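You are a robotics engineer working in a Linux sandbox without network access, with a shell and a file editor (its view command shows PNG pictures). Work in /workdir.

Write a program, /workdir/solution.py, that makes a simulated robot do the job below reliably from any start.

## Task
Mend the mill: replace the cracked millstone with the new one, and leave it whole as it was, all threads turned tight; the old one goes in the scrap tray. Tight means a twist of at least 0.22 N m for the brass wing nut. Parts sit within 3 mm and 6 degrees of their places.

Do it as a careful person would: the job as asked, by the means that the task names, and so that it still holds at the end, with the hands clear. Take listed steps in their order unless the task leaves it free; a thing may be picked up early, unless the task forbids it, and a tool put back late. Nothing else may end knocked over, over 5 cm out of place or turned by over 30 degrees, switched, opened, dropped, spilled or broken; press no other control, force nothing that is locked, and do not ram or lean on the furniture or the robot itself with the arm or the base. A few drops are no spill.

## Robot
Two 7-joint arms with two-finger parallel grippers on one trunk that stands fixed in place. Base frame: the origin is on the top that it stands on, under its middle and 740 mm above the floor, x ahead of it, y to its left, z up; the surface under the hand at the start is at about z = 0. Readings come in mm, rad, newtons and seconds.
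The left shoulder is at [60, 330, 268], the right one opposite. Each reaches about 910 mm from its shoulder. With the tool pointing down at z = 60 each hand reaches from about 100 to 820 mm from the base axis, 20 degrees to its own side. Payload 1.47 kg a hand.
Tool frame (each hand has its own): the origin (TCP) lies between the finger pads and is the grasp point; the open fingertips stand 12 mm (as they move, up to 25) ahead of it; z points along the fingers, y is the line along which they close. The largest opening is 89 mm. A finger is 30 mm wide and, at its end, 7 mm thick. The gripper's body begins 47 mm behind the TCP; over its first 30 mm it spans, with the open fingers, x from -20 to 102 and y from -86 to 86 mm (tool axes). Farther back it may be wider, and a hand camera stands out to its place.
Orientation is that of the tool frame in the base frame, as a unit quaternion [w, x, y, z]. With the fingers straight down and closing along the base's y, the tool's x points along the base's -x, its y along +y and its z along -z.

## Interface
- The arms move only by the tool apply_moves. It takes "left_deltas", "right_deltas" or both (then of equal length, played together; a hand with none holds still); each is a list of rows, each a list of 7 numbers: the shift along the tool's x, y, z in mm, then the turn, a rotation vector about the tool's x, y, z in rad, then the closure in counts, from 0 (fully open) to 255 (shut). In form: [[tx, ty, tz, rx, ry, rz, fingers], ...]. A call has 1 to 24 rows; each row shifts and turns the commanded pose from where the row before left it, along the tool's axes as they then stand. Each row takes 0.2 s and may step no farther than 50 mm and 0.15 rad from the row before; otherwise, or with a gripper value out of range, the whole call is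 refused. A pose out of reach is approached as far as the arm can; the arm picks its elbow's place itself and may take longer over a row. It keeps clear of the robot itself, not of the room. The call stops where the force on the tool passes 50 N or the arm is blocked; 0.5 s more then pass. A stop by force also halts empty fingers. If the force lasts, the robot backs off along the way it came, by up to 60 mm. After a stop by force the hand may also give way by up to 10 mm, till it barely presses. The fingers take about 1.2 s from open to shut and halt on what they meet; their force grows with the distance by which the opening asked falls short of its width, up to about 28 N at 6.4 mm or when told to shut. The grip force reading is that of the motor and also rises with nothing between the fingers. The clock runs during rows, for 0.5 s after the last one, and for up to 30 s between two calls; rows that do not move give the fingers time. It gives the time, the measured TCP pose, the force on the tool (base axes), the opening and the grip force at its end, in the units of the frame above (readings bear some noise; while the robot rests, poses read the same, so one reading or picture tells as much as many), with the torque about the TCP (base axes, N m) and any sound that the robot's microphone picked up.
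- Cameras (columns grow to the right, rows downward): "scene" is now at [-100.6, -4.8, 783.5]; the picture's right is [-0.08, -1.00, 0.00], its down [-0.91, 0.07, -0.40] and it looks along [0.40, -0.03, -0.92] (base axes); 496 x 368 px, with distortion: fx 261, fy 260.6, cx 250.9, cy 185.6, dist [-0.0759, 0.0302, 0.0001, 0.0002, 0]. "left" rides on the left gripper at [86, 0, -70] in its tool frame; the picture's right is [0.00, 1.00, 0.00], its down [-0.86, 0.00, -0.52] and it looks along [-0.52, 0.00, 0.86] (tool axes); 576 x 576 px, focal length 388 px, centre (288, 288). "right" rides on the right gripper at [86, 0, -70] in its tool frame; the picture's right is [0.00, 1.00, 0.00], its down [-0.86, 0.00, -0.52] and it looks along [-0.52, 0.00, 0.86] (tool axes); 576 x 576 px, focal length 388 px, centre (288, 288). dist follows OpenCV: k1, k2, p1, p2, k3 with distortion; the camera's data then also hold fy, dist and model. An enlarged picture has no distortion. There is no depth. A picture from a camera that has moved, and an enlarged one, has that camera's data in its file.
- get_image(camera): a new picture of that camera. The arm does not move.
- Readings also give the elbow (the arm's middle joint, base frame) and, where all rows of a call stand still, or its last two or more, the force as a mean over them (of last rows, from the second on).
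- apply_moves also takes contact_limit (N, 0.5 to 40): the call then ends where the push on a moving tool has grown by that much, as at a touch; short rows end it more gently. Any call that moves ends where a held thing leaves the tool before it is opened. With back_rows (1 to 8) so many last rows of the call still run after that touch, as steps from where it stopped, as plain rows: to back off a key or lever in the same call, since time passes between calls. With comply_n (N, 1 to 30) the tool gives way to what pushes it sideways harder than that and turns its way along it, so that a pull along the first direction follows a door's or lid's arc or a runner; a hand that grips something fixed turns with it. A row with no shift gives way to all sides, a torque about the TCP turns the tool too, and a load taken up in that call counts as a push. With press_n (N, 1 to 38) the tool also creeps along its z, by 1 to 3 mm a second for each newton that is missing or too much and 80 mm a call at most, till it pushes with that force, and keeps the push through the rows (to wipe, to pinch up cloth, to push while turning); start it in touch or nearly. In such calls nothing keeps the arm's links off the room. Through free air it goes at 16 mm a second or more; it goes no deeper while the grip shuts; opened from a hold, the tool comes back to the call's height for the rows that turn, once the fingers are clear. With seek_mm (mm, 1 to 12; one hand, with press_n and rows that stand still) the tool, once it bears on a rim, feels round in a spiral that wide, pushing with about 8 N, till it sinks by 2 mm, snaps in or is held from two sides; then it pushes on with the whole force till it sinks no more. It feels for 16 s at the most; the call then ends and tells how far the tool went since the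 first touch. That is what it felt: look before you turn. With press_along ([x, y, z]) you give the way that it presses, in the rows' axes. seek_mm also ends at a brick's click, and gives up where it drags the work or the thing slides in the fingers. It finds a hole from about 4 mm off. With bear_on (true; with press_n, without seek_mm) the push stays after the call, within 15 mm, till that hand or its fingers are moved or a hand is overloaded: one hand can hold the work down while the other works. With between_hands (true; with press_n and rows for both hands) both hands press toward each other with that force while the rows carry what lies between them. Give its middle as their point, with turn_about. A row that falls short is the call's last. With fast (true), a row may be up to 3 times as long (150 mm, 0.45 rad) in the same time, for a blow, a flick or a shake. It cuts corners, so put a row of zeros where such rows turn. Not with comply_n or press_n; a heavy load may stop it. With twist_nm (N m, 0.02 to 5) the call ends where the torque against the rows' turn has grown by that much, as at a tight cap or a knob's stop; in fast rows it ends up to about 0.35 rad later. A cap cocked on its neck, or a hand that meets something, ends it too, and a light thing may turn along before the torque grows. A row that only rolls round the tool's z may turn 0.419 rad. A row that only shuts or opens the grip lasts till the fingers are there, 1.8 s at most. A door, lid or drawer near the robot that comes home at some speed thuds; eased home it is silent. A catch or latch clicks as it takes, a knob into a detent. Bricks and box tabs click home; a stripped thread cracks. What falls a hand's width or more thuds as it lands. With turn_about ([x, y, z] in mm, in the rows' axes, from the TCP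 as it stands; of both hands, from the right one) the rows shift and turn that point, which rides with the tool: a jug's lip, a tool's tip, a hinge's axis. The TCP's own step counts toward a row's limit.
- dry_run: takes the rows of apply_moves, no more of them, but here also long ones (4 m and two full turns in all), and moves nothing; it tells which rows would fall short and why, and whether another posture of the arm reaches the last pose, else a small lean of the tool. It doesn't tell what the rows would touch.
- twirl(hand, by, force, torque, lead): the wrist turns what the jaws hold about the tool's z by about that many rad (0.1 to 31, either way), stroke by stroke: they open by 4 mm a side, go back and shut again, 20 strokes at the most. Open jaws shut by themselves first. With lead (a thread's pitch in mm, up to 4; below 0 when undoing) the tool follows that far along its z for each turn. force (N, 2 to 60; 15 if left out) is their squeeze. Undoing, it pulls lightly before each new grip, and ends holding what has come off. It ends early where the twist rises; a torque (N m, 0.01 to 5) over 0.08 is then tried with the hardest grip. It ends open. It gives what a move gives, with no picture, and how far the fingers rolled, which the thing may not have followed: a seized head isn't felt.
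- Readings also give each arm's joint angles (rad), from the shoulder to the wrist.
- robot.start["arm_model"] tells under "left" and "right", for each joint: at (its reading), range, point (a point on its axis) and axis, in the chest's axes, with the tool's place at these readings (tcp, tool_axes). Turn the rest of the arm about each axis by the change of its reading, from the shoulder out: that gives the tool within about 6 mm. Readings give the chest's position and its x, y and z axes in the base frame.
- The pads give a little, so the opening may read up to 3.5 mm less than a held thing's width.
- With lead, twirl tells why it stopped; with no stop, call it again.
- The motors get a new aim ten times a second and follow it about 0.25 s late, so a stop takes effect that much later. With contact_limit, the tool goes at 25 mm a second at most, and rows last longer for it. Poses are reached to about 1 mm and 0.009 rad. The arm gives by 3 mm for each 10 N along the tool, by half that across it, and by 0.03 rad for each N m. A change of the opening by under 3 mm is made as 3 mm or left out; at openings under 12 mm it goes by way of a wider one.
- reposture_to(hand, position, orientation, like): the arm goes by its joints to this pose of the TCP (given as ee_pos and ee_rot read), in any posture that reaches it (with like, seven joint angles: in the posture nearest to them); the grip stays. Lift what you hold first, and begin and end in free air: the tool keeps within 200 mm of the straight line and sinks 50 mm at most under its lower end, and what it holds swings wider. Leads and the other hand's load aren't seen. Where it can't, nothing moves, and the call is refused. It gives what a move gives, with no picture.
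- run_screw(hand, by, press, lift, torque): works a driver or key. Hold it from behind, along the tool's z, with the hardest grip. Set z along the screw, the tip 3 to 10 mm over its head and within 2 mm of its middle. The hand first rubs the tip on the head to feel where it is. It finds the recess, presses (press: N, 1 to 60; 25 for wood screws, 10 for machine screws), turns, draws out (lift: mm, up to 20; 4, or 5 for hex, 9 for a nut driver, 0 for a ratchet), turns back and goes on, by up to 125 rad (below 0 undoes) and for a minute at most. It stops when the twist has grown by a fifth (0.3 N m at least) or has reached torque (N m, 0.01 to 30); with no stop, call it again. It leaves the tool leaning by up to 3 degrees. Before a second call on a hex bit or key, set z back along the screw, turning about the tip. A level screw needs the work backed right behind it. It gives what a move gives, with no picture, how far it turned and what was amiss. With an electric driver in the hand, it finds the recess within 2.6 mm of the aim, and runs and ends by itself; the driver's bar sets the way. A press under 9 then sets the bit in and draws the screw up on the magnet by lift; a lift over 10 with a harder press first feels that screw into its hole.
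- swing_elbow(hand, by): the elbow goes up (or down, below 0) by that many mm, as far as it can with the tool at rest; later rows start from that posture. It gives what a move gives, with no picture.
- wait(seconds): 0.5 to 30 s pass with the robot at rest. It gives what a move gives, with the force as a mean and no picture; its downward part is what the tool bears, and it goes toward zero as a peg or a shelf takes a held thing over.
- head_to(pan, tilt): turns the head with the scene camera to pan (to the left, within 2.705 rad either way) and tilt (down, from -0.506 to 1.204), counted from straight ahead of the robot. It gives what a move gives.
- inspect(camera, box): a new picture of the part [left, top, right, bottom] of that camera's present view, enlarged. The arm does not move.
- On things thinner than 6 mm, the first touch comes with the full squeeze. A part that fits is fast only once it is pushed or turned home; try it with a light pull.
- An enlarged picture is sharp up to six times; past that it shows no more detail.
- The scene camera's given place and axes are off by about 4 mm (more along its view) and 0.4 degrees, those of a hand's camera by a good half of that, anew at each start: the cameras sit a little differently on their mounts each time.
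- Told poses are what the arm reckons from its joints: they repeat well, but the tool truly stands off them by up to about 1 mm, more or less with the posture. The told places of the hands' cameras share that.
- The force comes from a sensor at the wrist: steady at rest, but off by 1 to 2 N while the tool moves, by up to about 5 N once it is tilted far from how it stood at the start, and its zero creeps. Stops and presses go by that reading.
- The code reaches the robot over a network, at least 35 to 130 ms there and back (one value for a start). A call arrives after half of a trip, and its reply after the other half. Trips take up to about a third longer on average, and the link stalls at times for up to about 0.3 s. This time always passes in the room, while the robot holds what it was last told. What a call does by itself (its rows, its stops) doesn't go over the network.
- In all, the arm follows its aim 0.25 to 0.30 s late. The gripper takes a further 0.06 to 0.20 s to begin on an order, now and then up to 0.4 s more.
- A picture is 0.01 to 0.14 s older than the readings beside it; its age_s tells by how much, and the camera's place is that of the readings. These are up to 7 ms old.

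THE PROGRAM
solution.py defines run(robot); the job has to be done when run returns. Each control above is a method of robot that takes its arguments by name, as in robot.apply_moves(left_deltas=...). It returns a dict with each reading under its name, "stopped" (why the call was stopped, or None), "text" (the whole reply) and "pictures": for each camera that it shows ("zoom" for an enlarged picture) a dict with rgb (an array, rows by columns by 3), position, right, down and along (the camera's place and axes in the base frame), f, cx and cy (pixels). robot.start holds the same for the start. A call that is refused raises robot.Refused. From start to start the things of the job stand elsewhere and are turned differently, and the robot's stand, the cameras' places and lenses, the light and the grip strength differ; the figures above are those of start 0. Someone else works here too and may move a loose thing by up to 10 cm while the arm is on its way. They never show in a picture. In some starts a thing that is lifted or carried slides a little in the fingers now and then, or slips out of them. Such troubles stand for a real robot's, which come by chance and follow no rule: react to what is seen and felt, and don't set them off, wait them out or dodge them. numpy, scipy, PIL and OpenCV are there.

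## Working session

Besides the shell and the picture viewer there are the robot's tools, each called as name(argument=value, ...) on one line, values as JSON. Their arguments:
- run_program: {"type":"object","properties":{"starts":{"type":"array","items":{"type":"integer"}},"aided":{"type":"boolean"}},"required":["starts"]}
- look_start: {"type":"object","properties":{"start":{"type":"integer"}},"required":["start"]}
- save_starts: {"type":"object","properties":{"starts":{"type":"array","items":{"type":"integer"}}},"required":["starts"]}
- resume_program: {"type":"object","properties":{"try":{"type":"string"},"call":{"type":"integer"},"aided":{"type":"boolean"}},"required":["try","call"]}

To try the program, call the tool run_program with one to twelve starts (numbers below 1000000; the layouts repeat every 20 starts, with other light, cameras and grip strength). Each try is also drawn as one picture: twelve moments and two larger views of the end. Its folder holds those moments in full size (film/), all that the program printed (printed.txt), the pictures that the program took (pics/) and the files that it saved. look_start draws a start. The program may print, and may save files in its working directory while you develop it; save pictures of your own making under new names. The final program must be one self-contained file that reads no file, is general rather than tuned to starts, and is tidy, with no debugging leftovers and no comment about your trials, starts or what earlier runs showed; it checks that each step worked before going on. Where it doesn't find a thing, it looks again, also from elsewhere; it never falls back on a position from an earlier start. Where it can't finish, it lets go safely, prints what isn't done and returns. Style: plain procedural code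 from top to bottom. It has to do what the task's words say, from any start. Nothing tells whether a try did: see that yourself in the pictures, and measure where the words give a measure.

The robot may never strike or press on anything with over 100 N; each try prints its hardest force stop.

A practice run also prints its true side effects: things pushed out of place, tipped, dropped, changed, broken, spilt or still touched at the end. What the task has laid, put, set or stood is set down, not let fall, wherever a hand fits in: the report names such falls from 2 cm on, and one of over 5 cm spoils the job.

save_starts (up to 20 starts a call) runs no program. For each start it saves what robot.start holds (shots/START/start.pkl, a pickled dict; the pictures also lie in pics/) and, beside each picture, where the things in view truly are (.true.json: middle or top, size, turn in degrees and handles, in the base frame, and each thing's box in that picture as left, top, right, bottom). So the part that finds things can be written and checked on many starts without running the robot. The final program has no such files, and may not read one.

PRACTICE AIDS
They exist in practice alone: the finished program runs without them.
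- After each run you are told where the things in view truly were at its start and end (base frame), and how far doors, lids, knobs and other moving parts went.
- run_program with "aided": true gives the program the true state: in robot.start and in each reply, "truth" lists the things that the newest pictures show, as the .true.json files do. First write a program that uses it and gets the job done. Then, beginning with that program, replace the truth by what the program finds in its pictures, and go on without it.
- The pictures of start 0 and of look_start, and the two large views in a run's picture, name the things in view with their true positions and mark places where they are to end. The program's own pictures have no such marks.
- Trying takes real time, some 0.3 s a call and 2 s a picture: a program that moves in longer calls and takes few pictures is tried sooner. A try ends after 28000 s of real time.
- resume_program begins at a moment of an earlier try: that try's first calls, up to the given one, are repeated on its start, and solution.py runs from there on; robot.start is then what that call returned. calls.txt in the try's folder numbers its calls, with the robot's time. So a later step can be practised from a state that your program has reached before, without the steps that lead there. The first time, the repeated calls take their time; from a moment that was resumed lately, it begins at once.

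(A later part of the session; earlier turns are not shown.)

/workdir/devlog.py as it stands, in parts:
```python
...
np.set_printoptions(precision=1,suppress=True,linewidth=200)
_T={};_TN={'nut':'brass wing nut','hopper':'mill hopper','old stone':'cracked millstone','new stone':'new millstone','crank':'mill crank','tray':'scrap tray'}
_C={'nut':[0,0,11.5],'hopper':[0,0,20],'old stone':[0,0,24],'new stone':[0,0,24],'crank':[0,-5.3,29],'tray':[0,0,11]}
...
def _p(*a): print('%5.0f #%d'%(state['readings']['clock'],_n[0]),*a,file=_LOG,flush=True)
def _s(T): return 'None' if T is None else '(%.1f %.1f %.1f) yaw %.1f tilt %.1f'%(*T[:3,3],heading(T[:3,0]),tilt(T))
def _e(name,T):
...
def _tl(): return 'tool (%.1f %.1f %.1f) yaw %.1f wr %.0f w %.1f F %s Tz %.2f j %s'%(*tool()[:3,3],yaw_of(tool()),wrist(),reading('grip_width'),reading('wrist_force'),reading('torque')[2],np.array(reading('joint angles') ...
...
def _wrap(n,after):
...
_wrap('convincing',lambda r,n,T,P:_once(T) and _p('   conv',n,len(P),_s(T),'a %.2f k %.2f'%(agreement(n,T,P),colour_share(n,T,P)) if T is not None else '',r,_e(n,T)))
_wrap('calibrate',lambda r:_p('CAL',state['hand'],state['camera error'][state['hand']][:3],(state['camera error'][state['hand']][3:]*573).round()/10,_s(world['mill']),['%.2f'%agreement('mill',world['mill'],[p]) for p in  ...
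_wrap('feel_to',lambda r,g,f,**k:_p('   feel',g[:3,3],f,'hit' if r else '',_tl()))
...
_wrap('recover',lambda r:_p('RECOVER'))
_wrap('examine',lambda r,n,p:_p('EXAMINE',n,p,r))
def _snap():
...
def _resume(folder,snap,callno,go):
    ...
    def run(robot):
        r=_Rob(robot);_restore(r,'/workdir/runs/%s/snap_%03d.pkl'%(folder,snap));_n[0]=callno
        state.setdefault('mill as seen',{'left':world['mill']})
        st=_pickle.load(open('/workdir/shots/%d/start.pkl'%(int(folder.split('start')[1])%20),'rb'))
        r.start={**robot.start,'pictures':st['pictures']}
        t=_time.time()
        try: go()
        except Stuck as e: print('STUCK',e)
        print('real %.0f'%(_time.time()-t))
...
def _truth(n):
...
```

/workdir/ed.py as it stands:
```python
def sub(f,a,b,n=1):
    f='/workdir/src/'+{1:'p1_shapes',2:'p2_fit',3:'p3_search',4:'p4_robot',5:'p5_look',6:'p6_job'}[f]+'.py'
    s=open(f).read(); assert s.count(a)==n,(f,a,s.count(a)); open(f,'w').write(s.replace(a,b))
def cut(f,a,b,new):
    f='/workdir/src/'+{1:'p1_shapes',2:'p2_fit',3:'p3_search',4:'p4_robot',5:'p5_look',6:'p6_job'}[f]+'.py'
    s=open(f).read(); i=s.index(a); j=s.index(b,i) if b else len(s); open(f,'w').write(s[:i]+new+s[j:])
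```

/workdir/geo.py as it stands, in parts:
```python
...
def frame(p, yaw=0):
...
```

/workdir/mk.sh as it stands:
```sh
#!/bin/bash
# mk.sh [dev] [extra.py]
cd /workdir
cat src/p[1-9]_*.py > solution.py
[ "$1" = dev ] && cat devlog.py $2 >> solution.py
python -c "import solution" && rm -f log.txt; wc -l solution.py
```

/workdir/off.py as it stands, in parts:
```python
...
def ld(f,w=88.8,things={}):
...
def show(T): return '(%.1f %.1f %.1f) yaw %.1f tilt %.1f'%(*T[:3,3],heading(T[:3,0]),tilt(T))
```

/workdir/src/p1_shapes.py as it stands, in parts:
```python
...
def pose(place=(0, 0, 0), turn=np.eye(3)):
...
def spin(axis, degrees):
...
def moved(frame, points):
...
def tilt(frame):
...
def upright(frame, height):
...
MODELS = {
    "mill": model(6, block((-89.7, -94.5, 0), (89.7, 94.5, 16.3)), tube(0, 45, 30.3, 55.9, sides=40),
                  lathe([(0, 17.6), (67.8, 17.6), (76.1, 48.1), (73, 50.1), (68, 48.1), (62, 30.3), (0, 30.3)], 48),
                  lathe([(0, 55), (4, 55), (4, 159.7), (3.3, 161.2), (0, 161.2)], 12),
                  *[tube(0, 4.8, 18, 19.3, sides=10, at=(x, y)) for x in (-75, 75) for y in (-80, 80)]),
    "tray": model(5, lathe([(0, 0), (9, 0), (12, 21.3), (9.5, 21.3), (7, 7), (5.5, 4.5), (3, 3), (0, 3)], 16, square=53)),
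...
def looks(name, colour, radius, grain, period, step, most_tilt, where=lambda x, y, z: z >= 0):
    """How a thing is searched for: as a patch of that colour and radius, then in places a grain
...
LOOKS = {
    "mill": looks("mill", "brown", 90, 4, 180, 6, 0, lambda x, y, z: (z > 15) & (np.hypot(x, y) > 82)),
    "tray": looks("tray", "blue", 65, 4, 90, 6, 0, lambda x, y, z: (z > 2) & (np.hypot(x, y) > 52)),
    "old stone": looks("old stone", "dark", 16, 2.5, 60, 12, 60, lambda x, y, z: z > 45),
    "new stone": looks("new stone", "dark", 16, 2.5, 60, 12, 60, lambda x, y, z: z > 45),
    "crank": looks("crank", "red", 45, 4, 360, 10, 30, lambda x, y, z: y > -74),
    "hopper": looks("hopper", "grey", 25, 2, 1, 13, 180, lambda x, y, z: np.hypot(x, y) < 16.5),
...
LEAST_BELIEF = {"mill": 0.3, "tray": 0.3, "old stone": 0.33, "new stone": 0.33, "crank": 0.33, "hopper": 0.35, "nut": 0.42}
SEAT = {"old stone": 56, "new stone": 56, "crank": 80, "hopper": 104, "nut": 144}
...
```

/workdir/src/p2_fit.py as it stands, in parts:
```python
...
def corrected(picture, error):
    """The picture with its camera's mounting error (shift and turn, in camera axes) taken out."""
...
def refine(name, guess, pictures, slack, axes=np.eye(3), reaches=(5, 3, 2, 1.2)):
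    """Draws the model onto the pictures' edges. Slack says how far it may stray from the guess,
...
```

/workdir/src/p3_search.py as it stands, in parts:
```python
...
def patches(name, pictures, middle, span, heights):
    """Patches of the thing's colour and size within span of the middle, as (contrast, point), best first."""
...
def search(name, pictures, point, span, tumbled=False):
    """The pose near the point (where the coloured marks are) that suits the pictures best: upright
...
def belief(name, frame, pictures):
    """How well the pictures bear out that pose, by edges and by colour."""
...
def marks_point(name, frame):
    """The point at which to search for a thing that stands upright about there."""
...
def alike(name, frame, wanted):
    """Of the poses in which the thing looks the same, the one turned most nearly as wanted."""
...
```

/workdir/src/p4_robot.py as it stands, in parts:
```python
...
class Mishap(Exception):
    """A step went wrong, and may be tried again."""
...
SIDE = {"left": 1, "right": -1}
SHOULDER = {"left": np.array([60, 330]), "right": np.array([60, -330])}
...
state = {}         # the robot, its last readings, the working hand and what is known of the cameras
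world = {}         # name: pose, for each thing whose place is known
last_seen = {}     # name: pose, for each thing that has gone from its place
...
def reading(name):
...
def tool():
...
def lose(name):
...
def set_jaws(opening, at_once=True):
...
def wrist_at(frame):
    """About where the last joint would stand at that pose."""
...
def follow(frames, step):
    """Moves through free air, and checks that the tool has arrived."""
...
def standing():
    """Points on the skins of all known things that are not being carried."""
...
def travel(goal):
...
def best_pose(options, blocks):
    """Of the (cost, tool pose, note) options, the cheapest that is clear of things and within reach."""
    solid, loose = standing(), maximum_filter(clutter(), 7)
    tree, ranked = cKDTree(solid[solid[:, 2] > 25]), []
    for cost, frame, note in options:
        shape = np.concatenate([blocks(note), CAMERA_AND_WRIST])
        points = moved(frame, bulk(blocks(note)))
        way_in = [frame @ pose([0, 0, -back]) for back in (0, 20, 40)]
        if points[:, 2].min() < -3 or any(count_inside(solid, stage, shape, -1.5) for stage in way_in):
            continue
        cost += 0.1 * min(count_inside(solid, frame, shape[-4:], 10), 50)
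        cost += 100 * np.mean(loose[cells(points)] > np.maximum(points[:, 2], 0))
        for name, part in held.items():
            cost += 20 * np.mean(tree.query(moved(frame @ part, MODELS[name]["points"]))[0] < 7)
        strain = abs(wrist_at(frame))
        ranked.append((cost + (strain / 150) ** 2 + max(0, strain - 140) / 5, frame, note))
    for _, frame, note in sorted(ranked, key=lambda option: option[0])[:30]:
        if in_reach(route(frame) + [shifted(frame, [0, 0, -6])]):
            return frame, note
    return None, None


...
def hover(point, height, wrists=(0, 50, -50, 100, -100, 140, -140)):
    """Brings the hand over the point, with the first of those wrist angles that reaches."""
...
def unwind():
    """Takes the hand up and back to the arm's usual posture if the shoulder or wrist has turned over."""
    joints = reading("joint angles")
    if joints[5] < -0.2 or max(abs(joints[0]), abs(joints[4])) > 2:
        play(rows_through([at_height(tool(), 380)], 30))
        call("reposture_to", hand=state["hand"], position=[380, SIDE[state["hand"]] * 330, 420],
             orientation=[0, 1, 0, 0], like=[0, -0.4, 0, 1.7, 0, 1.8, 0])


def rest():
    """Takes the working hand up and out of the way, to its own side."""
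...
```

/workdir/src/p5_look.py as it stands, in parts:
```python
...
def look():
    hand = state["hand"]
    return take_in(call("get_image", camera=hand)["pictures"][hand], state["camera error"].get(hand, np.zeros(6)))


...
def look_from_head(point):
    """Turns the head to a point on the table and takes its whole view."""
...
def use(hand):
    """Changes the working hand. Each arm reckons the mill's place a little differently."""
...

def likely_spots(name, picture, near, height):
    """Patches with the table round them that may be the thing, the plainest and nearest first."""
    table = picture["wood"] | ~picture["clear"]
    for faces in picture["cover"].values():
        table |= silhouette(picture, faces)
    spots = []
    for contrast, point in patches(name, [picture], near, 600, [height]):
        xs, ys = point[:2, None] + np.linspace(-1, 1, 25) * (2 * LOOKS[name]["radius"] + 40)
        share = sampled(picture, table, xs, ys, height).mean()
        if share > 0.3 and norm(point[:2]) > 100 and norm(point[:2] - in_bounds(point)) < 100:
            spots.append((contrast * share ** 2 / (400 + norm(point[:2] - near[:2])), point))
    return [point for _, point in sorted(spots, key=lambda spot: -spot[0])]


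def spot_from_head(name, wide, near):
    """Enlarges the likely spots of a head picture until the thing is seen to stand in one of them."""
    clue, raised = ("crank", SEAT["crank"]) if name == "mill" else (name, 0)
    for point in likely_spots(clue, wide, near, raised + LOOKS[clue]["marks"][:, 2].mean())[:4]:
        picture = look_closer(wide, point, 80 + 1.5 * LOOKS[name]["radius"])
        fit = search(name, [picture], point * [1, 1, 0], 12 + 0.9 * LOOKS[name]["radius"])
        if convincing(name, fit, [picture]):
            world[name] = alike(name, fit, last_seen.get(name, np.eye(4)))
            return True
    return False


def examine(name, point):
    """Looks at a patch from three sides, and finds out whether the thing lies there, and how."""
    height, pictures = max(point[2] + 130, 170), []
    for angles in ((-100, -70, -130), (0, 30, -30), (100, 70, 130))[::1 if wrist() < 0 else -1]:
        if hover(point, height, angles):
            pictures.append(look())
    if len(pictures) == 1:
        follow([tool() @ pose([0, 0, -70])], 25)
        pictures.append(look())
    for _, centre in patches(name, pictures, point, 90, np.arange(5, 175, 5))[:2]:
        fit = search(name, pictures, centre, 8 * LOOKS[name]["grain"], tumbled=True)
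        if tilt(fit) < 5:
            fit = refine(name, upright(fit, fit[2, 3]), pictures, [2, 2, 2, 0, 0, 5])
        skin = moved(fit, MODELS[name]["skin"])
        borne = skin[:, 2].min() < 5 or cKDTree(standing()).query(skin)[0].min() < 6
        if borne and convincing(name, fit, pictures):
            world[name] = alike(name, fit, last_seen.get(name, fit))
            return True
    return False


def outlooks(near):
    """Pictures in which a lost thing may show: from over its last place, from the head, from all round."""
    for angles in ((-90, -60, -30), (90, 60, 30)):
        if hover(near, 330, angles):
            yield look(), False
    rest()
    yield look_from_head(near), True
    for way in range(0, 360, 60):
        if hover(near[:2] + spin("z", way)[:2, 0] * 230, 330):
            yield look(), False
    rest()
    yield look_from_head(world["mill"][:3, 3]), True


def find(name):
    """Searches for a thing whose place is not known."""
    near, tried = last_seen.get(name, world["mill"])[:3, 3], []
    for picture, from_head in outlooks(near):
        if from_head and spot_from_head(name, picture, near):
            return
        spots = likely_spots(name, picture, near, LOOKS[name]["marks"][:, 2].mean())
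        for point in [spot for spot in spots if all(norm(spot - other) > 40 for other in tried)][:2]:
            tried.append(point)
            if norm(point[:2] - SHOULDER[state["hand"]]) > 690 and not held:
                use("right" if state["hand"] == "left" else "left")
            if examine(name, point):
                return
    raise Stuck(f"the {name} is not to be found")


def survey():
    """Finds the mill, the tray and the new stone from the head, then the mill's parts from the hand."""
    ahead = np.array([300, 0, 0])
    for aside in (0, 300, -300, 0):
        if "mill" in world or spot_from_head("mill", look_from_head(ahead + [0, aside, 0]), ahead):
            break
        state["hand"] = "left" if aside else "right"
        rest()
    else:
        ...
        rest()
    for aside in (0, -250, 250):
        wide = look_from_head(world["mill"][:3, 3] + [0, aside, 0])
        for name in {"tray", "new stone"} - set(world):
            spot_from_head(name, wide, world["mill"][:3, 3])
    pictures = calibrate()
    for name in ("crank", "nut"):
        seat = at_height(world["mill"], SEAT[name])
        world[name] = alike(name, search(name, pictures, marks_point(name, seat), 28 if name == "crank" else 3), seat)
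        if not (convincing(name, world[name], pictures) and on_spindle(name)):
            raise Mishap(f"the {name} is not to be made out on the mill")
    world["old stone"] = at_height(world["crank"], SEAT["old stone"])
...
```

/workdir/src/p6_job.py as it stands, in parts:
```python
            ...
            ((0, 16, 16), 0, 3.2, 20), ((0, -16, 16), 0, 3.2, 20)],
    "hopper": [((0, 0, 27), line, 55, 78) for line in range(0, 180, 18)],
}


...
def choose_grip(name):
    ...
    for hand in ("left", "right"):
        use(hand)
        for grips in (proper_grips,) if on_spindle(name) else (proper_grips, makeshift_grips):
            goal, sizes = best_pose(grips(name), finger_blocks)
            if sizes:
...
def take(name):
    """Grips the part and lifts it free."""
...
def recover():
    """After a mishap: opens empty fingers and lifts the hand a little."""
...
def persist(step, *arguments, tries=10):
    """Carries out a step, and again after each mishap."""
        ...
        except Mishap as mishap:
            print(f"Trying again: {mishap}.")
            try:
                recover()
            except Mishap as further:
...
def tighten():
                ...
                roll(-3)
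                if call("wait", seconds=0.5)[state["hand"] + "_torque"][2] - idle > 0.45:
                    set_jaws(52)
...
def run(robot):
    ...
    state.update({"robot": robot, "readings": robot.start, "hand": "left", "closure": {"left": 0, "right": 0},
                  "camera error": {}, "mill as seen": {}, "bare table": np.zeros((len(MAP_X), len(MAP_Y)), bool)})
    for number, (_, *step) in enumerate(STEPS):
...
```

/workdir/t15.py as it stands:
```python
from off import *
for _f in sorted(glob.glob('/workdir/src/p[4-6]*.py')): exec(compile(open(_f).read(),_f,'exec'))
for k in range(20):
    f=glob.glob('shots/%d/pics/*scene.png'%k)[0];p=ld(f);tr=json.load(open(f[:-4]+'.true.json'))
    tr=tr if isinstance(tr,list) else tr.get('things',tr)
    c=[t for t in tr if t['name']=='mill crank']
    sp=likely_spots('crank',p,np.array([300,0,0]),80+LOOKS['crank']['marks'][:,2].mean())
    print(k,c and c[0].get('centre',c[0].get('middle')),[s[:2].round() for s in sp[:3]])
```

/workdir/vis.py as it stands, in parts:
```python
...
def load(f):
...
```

```bash
cd /workdir; cat > e8.py <<'E'
from ed import *
sub(1,'looks("crank", "red", 45, 4, 360, 10, 30, lambda x, y, z: y > -74)','looks("crank", "red", 18, 3.3, 360, 11, 100, lambda x, y, z: (y > 52) & (z > 3))')
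sub(5,'''def likely_spots(name, picture, near, height):
    """Patches with the table round them that may be the thing, the plainest and nearest first."""
''','''def likely_spots(name, picture, near):
    """Patches with the table round them that may be the thing, the plainest and nearest first. The
    mill is told by its red crank."""
    clue, raised = ("crank", SEAT["crank"]) if name == "mill" else (name, 0)
    height = raised + LOOKS[clue]["marks"][:, 2].mean()
''')
sub(5,'in patches(name, [picture], near, 600, [height])','in patches(clue, [picture], near, 600, [height])')
sub(5,'''    clue, raised = ("crank", SEAT["crank"]) if name == "mill" else (name, 0)
    for point in likely_spots(clue, wide, near, raised + LOOKS[clue]["marks"][:, 2].mean())[:4]:''','''    for point in likely_spots(name, wide, near)[:4]:''')
sub(5,'8 * LOOKS[name]["grain"], tumbled','min(8 * LOOKS[name]["grain"], 20), tumbled')
cut(5,'def outlooks','def survey','''def outlooks(near):
    """Pictures in which a lost thing may show: from over its last place, from the head, from all round."""
    for angles in ((-90, -60, -30), (90, 60, 30)):
        if hover(near, 330, angles):
            yield look()
    rest()
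    yield look_from_head(near)
    for way in range(0, 360, 60):
        if hover(near[:2] + spin("z", way)[:2, 0] * 230, 330):
            yield look()
    rest()
    yield look_from_head(world["mill"][:3, 3])


def find(name):
    """Searches for a thing whose place is not known."""
    near, tried = last_seen.get(name, world["mill"])[:3, 3], []
    for picture in outlooks(near):
        spots = [spot for spot in likely_spots(name, picture, near) if all(norm(spot - other) > 40 for other in tried)]
        for point in spots[:2]:
            tried.append(point)
            if norm(point[:2] - SHOULDER[state["hand"]]) > 690 and not held:
                use("right" if state["hand"] == "left" else "left")
            if examine(name, point):
                return
    raise Mishap(f"the {name} is not to be found")


''')
sub(5,'search(name, pictures, marks_point(name, seat), 28 if name == "crank" else 3)','search(name, pictures, seat[:3, 3], 72 if name == "crank" else 3)')
sub(4,'''    if joints[5] < -0.2 or max(abs(joints[0]), abs(joints[4])) > 2:''','''    if joints[5] < -0.2 or np.abs(joints[0:5:2]).max() > 1.6:''')
sub(4,'position=[380, SIDE','position=[340, SIDE')
sub(4,'''        strain = abs(wrist_at(frame))
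''','''        cost += 4 * sum(norm(frame[:3, :3] - failed[:3, :3]) < 0.2 and norm(frame - failed) < 15
                        for failed in state["failed poses"])
        strain = abs(wrist_at(frame))
''')
sub(4,'''[0, 0, -6])]):
            return frame, note''','''[0, 0, -6])]):
            state["last pose"] = frame
            return frame, note''')
sub(4,'''the cheapest that is clear of things and within reach."""''','''the cheapest that is clear of things and within reach.
    A pose that has led to a mishap costs more."""''')
sub(6,'''            print(f"Trying again: {mishap}.")
''','''            print(f"Trying again: {mishap}.")
            state["failed poses"].append(state.pop("last pose", np.eye(4)))
''')
sub(6,'''"camera error": {}, "mill as seen": {}, "bare''','''"camera error": {}, "mill as seen": {}, "failed poses": [],
                  "bare''')
sub(6,'''        use(hand)
        for grips''','''        use(hand)
        unwind()
        for grips''')
sub(6,'''for line in range(0, 180, 18)],
''','''for line in range(0, 180, 18)],
    "crank": [((0, -85, 36), 90, 22, 44)],
''')
sub(6,'idle > 0.45','idle > 0.36')
E
python e8.py
python - <<'E'
s=open('/workdir/devlog.py').read()
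s=s.replace("state.setdefault('mill as seen',{'left':world['mill']})","state.setdefault('mill as seen',{'left':world['mill']});state.setdefault('failed poses',[])")
s+="_wrap('unwind',lambda r:reading('ee_pos')[2]>415 and _p('   unwound?',_tl()))\n"
open('/workdir/devlog.py','w').write(s)
E
sed -i "s/sp=likely_spots.*/sp=likely_spots('mill',p,np.array([300,0,0]))/" t15.py; python t15.py
cat > t16.py <<'E'
from off import *
for _f in sorted(glob.glob('/workdir/src/p[4-6]*.py')): exec(compile(open(_f).read(),_f,'exec'))
import sys
def pics(run,a,b):
    calls=[int(l.split()[0]) for l in open('runs/%s/calls.txt'%run) if 'get_image' in l]
    fs=sorted(glob.glob('runs/%s/pics/*_left.png'%run)+glob.glob('runs/%s/pics/*_right.png'%run));fs=[f for f in fs if '/000_' not in f]
    return [f for c,f in zip(calls,fs) if a<=c<=b]
n,s,w,l,h=pickle.load(open('runs/024_start4/snap_129.pkl','rb'));state.update(s);world.update(w);world.pop('crank');world.pop('old stone')
for a,b,pt in((146,152,[347,156,8]),(155,161,[336,33,8]),(168,174,[313,122,8]),(275,281,[290,365,8])):
    P=[corrected(ld(f,50,world),s['camera error']['left']) for f in pics('024_start4',a,b)]
    for c,ce in patches('crank',P,np.array(pt,float),90,np.arange(5,175,5))[:2]:
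        t=time.time();f=search('crank',P,ce,20,True);print(len(P),'%.2f'%c,ce,show(f),'%.2f'%belief('crank',f,P),'%.0f'%(time.time()-t))
P=[corrected(ld(f,88,w),s['camera error']['left']) for f in pics('024_start4',0,30)]
t=time.time();f=search('crank',P,np.r_[w['mill'][:2,3],80],72);print(len(P),show(f),belief('crank',f,P),time.time()-t)
E
python t16.py
```

```text
0 [280.0, 55.0, 109.0] [array([272., 116.]), array([267.,  -2.]), array([258.,  48.])]
1 [330.0, 5.0, 109.0] [array([330.,  75.]), array([312.,   8.]), array([326., -46.])]
2 [330.0, -45.0, 109.0] [array([330.,  21.]), array([312., -42.]), array([ 321., -105.])]
3 [330.0, 55.0, 109.0] [array([321., 124.]), array([316.,   3.]), array([303.,  57.])]
4 [330.0, 55.0, 109.0] [array([330., 124.]), array([312.,  57.]), array([326.,  12.])]
5 [330.0, -95.0, 109.0] [array([334., -28.]), array([316., -92.]), array([ 326., -154.])]
6 [230.0, -95.0, 109.0] [array([236., -20.]), array([ 226., -150.]), array([ 370., -398.])]
7 [330.0, 5.0, 109.0] [array([321.,  80.]), array([303.,  16.]), array([ 492., -321.])]
8 [280.0, 55.0, 109.0] [array([276., 129.]), array([272.,   3.]), array([258.,  62.])]
9 [330.0, 5.0, 109.0] [array([326.,  70.]), array([308.,   3.]), array([316., -60.])]
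10 [280.0, 105.0, 109.0] [array([272., 170.]), array([267.,  48.]), array([258.,  98.])]
11 [280.0, 105.0, 109.0] [array([262., 174.]), array([262.,  52.]), array([249., 102.])]
12 [280.0, 5.0, 109.0] [array([276.,  80.]), array([267., -46.]), array([ 465., -308.])]
13 [330.0, -45.0, 109.0] [array([316.,  21.]), array([298., -42.]), array([ 416., -357.])]
14 [330.0, 5.0, 109.0] [array([316.,  80.]), array([303.,  12.]), array([ 465., -290.])]
15 [230.0, -45.0, 109.0] [array([236.,  21.]), array([231., -96.]), array([ 398., -249.])]
16 [280.0, 5.0, 109.0] [array([276.,  80.]), array([258.,  12.]), array([272., -42.])]
17 [280.0, 55.0, 109.0] [array([280., 124.]), array([276.,   8.]), array([258.,  57.])]
18 [280.0, -45.0, 109.0] [array([276.,  26.]), array([272., -96.]), array([258., -38.])]
19 [280.0, -45.0, 109.0] [array([276.,  26.]), array([272., -96.]), array([254., -42.])]
3 0.53 [329.  124.5  95. ] (327.9 58.5 79.5) yaw -1.0 tilt 0.9 0.57 16
3 0.29 [329.  75.  85.] (291.2 22.1 126.5) yaw 0.6 tilt 73.0 0.41 15
3 0.29 [327.  33.  85.] (318.6 79.7 55.3) yaw 103.4 tilt 78.9 0.23 16
3 0.29 [327.    1.5  85. ] (330.6 75.3 53.2) yaw -95.4 tilt 76.7 0.24 16
3 0.54 [331.  126.5  95. ] (328.4 58.5 79.5) yaw -1.0 tilt 0.7 0.57 16
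3 0.25 [304.  86.   5.] (294.1 121.8 74.4) yaw -136.1 tilt 87.1 0.20 16
3 0.52 [299. 338.  40.] (298.0 270.9 28.1) yaw -3.0 tilt 1.0 0.57 17
3 0.31 [299.  288.5  35. ] (319.2 208.4 29.2) yaw 22.2 tilt 25.4 0.25 15
4 (328.9 59.0 80.0) yaw -0.3 tilt 0.0 0.46291337921391873 1.0914928913116455
```

```bash
cd /workdir; cat > e9.py <<'E'
from ed import *
cut(5,'    for _, centre in patches(name, pictures, point, 90','def outlooks','''    best, best_belief = None, LEAST_BELIEF[name]
    for _, centre in patches(name, pictures, point, 115, np.arange(5, 175, 5))[:3]:
        fit = search(name, pictures, centre, min(8 * LOOKS[name]["grain"], 20), tumbled=True)
        if tilt(fit) < 5:
            fit = refine(name, upright(fit, fit[2, 3]), pictures, [2, 2, 2, 0, 0, 5])
        skin = moved(fit, MODELS[name]["skin"])
        borne = skin[:, 2].min() < 5 or cKDTree(standing()).query(skin)[0].min() < 6
        if borne and belief(name, fit, pictures) > best_belief:
            best, best_belief = fit, belief(name, fit, pictures)
        if best_belief > 0.5:
            break
    if best is not None:
        world[name] = alike(name, best, last_seen.get(name, best))
    return name in world


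''')
E
python e9.py
python - <<'E'
s=open('/workdir/devlog.py').read()
s=s.replace("_wrap('examine',lambda r,n,p:_p('EXAMINE',n,p,r))","""_wrap('examine',lambda r,n,p:_p('EXAMINE',n,p,r,_s(world.get(n)),_e(n,world.get(n))))
_wrap('search',lambda r,n,P,p,s,tumbled=False:tumbled and _p('   tumble',n,len(P),p,_s(r),'b %.2f'%belief(n,r,P),_e(n,r)))""")
s+='''
def _dropat(name,off,h,dest='table'):
    persist(lambda:name in held or take(name),tries=3)
    if norm(tool()[:2,3]-world['mill'][:2,3]-off)>40: travel(pose([*(world['mill'][:2,3]+off),h],tool()[:3,:3]))
    follow([pose([*(world['mill'][:2,3]+off),h],tool()[:3,:3])],20);_snap()
    set_jaws(88);lose(name);_p('DROPPED',name,off,h);recover()
    persist(bring,name,dest,tries=6);_p('PARKED',name,_s(world[name]),_truth(name))
'''
open('/workdir/devlog.py','w').write(s)
E
cat > x_r.py <<'E'
def _go():
    state['closure']['left']=255
    _dropat('nut',[12,5],200)
    _dropat('nut',[3,-4],200)
    _dropat('nut',[52,20],200)
_resume('024_start7',104,104,_go)
E
./mk.sh dev x_r.py
```

```text
1535 solution.py
```

resume_program(try="runs/024_start7", call=104, aided=true)

```text
start 7: the program ran to its end; ended at 639 s after 265 calls; force stops 0; side effects: none; picture: runs/025_start7/film.png
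truly, at the start (base frame, mm): new millstone middle [345.0, -196.0, 24.0], turned 8.0 degrees; mill crank middle [330.0, 5.0, 109.0], turned -90.0 degrees; mill hopper middle [330.0, 10.0, 124.0], turned -90.0 degrees; brass wing nut middle [330.0, 10.0, 155.0], turned -90.0 degrees; cracked millstone middle [330.0, 10.0, 80.0], turned -90.0 degrees; scrap tray top [300.0, 220.0, 4.0], turned -90.0 degrees; scrap tray middle [300.0, 220.0, 11.0], turned -90.0 degrees; corn mill leaflet middle [610.0, -275.0, 133.0], turned -105.0 degrees; canning jar middle [700.0, 410.0, 84.0], turned -76.0 degrees
truly, at the end (base frame, mm): new millstone middle [345.0, -196.0, 24.0], turned 8.0 degrees; mill crank middle [330.0, 5.0, 109.0], turned -90.0 degrees; mill hopper middle [330.0, 10.0, 124.0], turned -91.0 degrees; brass wing nut middle [383.0, 32.0, 43.0], turned -64.0 degrees; cracked millstone middle [330.0, 10.0, 80.0], turned -90.0 degrees; scrap tray top [300.0, 220.0, 4.0], turned -90.0 degrees; canning jar middle [520.0, 610.0, 63.0], turned -104.0 degrees
Trying again: the nut had fallen and had to be stood up first.
Trying again: the nut had fallen and had to be stood up first.
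Trying again: neither hand can get at the nut.
Trying again: neither hand can get at the nut.
Trying again: neither hand can get at the nut.
Trying again: neither hand can get at the nut.
Trying again: neither hand can get at the nut.
Trying again: neither hand can get at the nut.
STUCK the same step keeps going wrong
real 1000
```

```bash
cd /workdir; cut -c1-170 runs/025*/log.txt | grep -v "   at \|feel" | head -90
```

```text
  172 #106       text: apply_moves ['heard: thud']
  174 #106 DROPPED nut [12, 5] 200
  176 #108 RECOVER
  196 #121    tumble nut 3 [446.4 157.8   5. ] (448.9 152.3 12.4) yaw -73.1 tilt 117.0 b 0.65 err [-0.5 -1.   0.2] true yaw 109 tilt 118
  196 #121 EXAMINE nut [448.6 160.    8.2] True (448.9 152.3 12.4) yaw 106.9 tilt 117.0 err [-0.5 -1.   0.2] true yaw 109 tilt 118
  196 #121    best NONE
  196 #122    best [445.1 163.8  27.3] yaw -71 wrist_at 132 lean -24 tilt 156 (40, 54)
  205 #124    conv nut 1 (448.7 153.3 12.3) yaw 106.6 tilt 117.4 a 0.67 k 0.74 True err [-0.7 -0.1 -0. ] true yaw 109 tilt 118
  208 #127    conv nut 1 (448.8 152.9 12.3) yaw 106.6 tilt 117.7 a 0.72 k 0.84 True err [-0.5 -0.4 -0.1] true yaw 109 tilt 118
  211 #129    closed nut tool (446.4 164.9 28.4) yaw -72.0 wr 66 w 42.0 F [0.7, 1.1, 2.4] Tz 0.02 j [ 0.4  0.2 -0.   2.5  1.2  0.4]
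  212 #130 TAKEN nut left
  212 #131    best [468.8 200.   24.6] yaw 90 wrist_at -73 lean 65 tilt 115 
  225 #134    conv nut 1 (469.3 184.7 56.0) yaw 90.6 tilt 27.1 a 0.78 k 0.82 True err [-1.   0.5 -1.8] true yaw 269 tilt 28
  225 #134    load nut [-6.3  0.3 20.1] 92.1 14.3
  232 #139    conv nut 1 (468.4 186.6 0.0) yaw 90.1 tilt 0.0 a 0.61 k 0.64 True err [ 0.4  0.6 -0.5] true yaw -89 tilt 0
  232 #139 LETGO nut
  235 #141 RECOVER
  235 #142    best [468.4 186.6  27. ] yaw -180 wrist_at 19 lean 0 tilt 180 (16.7, 40)
  242 #145    conv nut 1 (468.0 184.4 0.0) yaw 90.1 tilt 0.0 a 0.67 k 0.87 True err [-0.  -1.6 -0.5] true yaw -89 tilt 0
  246 #148    conv nut 1 (467.9 184.6 0.0) yaw 91.0 tilt 0.0 a 0.68 k 0.79 True err [-0.1 -1.4 -0.5] true yaw -89 tilt 0
  249 #150    closed nut tool (467.9 184.6 26.9) yaw -178.9 wr 28 w 16.8 F [0.0, 0.3, -0.6] Tz 0.01 j [ 0.   0.3  0.3  2.4 -0.2  0.5]
  250 #151 TAKEN nut left
  250 #152    best [510.  100.   26.9] yaw -180 wrist_at 27 lean -0 tilt 180 
  259 #154    conv nut 1 (511.1 99.0 46.2) yaw 90.2 tilt 0.3 a 0.70 k 0.82 True err [ 0.1 -1.   1.7] true yaw 270 tilt 0
  259 #154    load nut [ 1.2  1.2 25.7] 0.1 -90.1
  266 #159    conv nut 1 (511.0 98.9 0.0) yaw 89.3 tilt 0.0 a 0.67 k 0.82 True err [ 0.  -1.1 -0.5] true yaw 270 tilt 0
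  266 #159 LETGO nut
  266 #159 PARKED nut (511.0 98.9 0.0) yaw 89.3 tilt 0.0 ([511.0, 100.0, 12.0], 180.0, 0)
  266 #160    best [511.   98.9  27. ] yaw -181 wrist_at 26 lean 0 tilt 180 (16.7, 40)
  268 #162    conv nut 1 (511.0 99.0 0.0) yaw 89.4 tilt 0.0 a 0.67 k 0.79 True err [ 0.  -1.  -0.5] true yaw 270 tilt 0
  272 #165    conv nut 1 (511.3 98.8 0.0) yaw 90.3 tilt 0.0 a 0.67 k 0.75 True err [ 0.3 -1.2 -0.5] true yaw 270 tilt 0
  275 #167    closed nut tool (511.2 99.2 27.2) yaw -179.8 wr 37 w 16.8 F [-0.1, 0.4, -0.3] Tz 0.00 j [ 0.1  0.5  0.3  2.1 -0.2  0.6]
  277 #168 TAKEN nut left
  284 #171 DROPPED nut [3, -4] 200
  287 #173 RECOVER
  303 #185    tumble nut 3 [325.1  -8.6 140. ] (323.2 -1.5 141.0) yaw 86.0 tilt 63.4 b 0.70 err [-0.2 -0.7  0.1] true yaw 96 tilt 63
  303 #185 EXAMINE nut [338.3   7.4   8.2] True (323.2 -1.5 141.0) yaw 86.0 tilt 63.4 err [-0.2 -0.7  0.1] true yaw 96 tilt 63
  303 #185    best NONE
  303 #186    best [327.2 -15.3 168.3] yaw -264 wrist_at -31 lean -24 tilt 155 (40, 54)
  312 #188    conv nut 1 (323.3 -2.4 141.2) yaw 86.2 tilt 63.6 a 0.68 k 0.52 True err [-0.2 -1.5  0.3] true yaw 96 tilt 63
  316 #191    conv nut 1 (323.4 -3.3 141.6) yaw 86.9 tilt 63.3 a 0.73 k 0.69 True err [ 0.  -2.5  0.7] true yaw 96 tilt 63
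  319 #193    closed nut tool (327.3 -17.2 169.2) yaw -263.1 wr -20 w 42.0 F [0.2, 0.0, 0.0] Tz -0.01 j [ 0.5  0.3  0.5  1.8 -0.2  1.5]
  320 #194 TAKEN nut left
  320 #195    best [519.1 115.9  28.6] yaw 60 wrist_at -95 lean 39 tilt 141 
  332 #198    conv nut 1 (512.2 100.8 104.4) yaw 60.4 tilt 0.2 a 0.70 k 0.56 True err [ 0.1 -0.1  1.9] true yaw 60 tilt 1
  332 #198    load nut [-3.1 -0.4 31.2] 38.9 179.7
  340 #203    conv nut 1 (511.2 102.1 0.0) yaw 60.3 tilt 0.0 a 0.67 k 0.77 True err [ 0.2  0.1 -0.5] true yaw 60 tilt 0
  340 #203 LETGO nut
  343 #205 RECOVER
  343 #206    best [511.2 102.1  27. ] yaw -210 wrist_at -3 lean 0 tilt 180 (16.7, 40)
  350 #208    conv nut 1 (510.4 101.2 0.0) yaw 60.3 tilt 0.0 a 0.63 k 0.75 True err [-0.6 -0.8 -0.5] true yaw 60 tilt 0
  354 #211    conv nut 1 (510.4 101.0 0.0) yaw 59.3 tilt 0.0 a 0.66 k 0.82 True err [-0.6 -1.  -0.5] true yaw 60 tilt 0
  356 #213    closed nut tool (510.4 101.0 26.8) yaw -210.3 wr 5 w 16.8 F [-0.4, 0.3, -0.1] Tz 0.00 j [ 0.2  0.5  0.3  2.1 -0.2  0.6]
  358 #214 TAKEN nut left
  358 #215    best [510.  100.   26.8] yaw -210 wrist_at -3 lean 0 tilt 180 
  365 #217    conv nut 1 (508.6 99.9 55.1) yaw 60.9 tilt 0.8 a 0.71 k 0.82 True err [-1.5 -0.1 -0.4] true yaw 61 tilt 1
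  365 #217    load nut [-0.6  1.1 27.1] 0.6 -90.5
  373 #222    conv nut 1 (509.2 99.7 0.0) yaw 60.4 tilt 0.0 a 0.68 k 0.79 True err [-0.8 -1.3 -0.5] true yaw 61 tilt 0
  373 #222 LETGO nut
  373 #222 PARKED nut (509.2 99.7 0.0) yaw 60.4 tilt 0.0 ([510.0, 101.0, 12.0], -29.0, 0)
  373 #223    best [509.2  99.7  27. ] yaw -210 wrist_at -2 lean 0 tilt 180 (16.7, 40)
  375 #225    conv nut 1 (509.2 99.7 0.0) yaw 60.5 tilt 0.0 a 0.66 k 0.80 True err [-0.8 -1.3 -0.5] true yaw 61 tilt 0
  379 #228    conv nut 1 (509.3 99.6 0.0) yaw 61.3 tilt 0.0 a 0.68 k 0.85 True err [-0.7 -1.4 -0.5] true yaw 61 tilt 0
  382 #230    closed nut tool (510.0 99.4 26.7) yaw -208.6 wr 6 w 16.8 F [-0.5, 0.5, -0.4] Tz 0.01 j [ 0.2  0.5  0.3  2.1 -0.2  0.6]
  383 #231 TAKEN nut left
  390 #234 DROPPED nut [52, 20] 200
  393 #236 RECOVER
  408 #248    tumble nut 3 [387.2  23.4  45. ] (382.4 30.9 31.3) yaw 26.0 tilt 0.2 b 0.60 err [-0.6 -1.1 -0.2] true yaw 26 tilt 0
  408 #248 EXAMINE nut [392.2  36.6   8.2] True (382.4 31.0 31.3) yaw 25.9 tilt 0.0 err [-0.6 -1.  -0.2] true yaw 26 tilt 0
  408 #248    best NONE
  408 #248    best NONE
  436 #262 CAL right [-1.5  0.5 -4. ] [-0.2  0.3 -0.1] (331.2 10.7 0.0) yaw 0.1 tilt 0.0 ['0.73', '0.74', '0.68', '0.76']
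  436 #262    best NONE
  436 #262    best NONE
  436 #262    !! take Mishap neither hand can get at the nut tool (330.1 8.9 229.8) yaw 1.5 wr 133 w 88.8 F [-0.1, 0.1, 0.0] Tz 0.00 j [ 0.5 -0.1  0.4  2.2  0.1  1.1]
  436 #262    !! take Mishap neither hand can get at the nut tool (330.1 8.9 229.8) yaw 1.5 wr 133 w 88.8 F [-0.1, 0.1, 0.0] Tz 0.00 j [ 0.5 -0.1  0.4  2.2  0.1  1.1]
  443 #264 RECOVER
  462 #277    tumble nut 3 [385.1  33.7  45. ] (383.9 32.3 31.4) yaw 25.7 tilt 0.5 b 0.63 err [ 1.   0.3 -0.1] true yaw 26 tilt 0
  462 #277 EXAMINE nut [379.1  36.    8.2] True (384.0 32.3 31.4) yaw 25.7 tilt 0.0 err [ 1.   0.3 -0.1] true yaw 26 tilt 0
  471 #280    mill (329.7 9.3 0.0) yaw -0.1 tilt 0.0
  471 #280    unwound? tool (377.2 408.2 421.5) yaw -165.9 wr 9 w 87.2 F [-0.2, 0.3, -0.5] Tz 0.01 j [ 0.2 -0.5 -0.3  1.9 -0.1  1.7]
  471 #280    best NONE
  471 #280    best NONE
  475 #282    mill (331.2 10.7 0.0) yaw 0.1 tilt 0.0
  475 #282    unwound? tool (380.9 -387.6 422.7) yaw -190.4 wr 7 w 88.8 F [0.2, 0.4, -0.2] Tz 0.01 j [-0.5 -0.5  0.2  1.9  0.1  1.7]
  475 #282    best NONE
  475 #282    best NONE
  475 #282    !! take Mishap neither hand can get at the nut tool (380.9 -387.6 422.7) yaw -190.4 wr 7 w 88.8 F [0.2, 0.4, -0.2] Tz 0.01 j [-0.5 -0.5  0.2  1.9  0.1  1.7]
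  475 #282    !! take Mishap neither hand can get at the nut tool (380.9 -387.6 422.7) yaw -190.4 wr 7 w 88.8 F [0.2, 0.4, -0.2] Tz 0.01 j [-0.5 -0.5  0.2  1.9  0.1  1.7]
  481 #284    unwound? tool (380.6 -388.0 483.1) yaw -190.4 wr 6 w 88.8 F [-0.1, 0.5, -0.2] Tz 0.02 j [-0.5 -0.4  0.2  1.7  0.1  1.9]
```

```bash
cd /workdir; ls; wc -l src/*.py; cat mk.sh
```

```text
aided.py
cal0.npy
cal0b.npy
dev.py
devlog.py
e1.py
e2.py
e3.py
e4.py
e5.py
e6.py
e7.py
e8.py
e9.py
ed.py
geo.py
good_017.py
m.png
m1.png
m2.png
m4.png
m_a.png
mk.sh
mont.py
off.py
pics
runs
shots
solution.py
solution_aided_backup.py
src
start0
t1.py
t10.py
t11.py
t12.py
t13.py
t14.py
t15.py
t16.py
t2.py
t3.py
t4.py
t5.py
t6.py
t7.out
t7.py
t8.py
t9.py
vis.py
x_cal.py
x_drop.py
x_r.py
x_reach.py
  194 src/p1_shapes.py
  146 src/p2_fit.py
  136 src/p3_search.py
  284 src/p4_robot.py
  253 src/p5_look.py
  410 src/p6_job.py
 1423 total
#!/bin/bash
# mk.sh [dev] [extra.py]
cd /workdir
cat src/p[1-9]_*.py > solution.py
[ "$1" = dev ] && cat devlog.py $2 >> solution.py
python -c "import solution" && rm -f log.txt; wc -l solution.py
```

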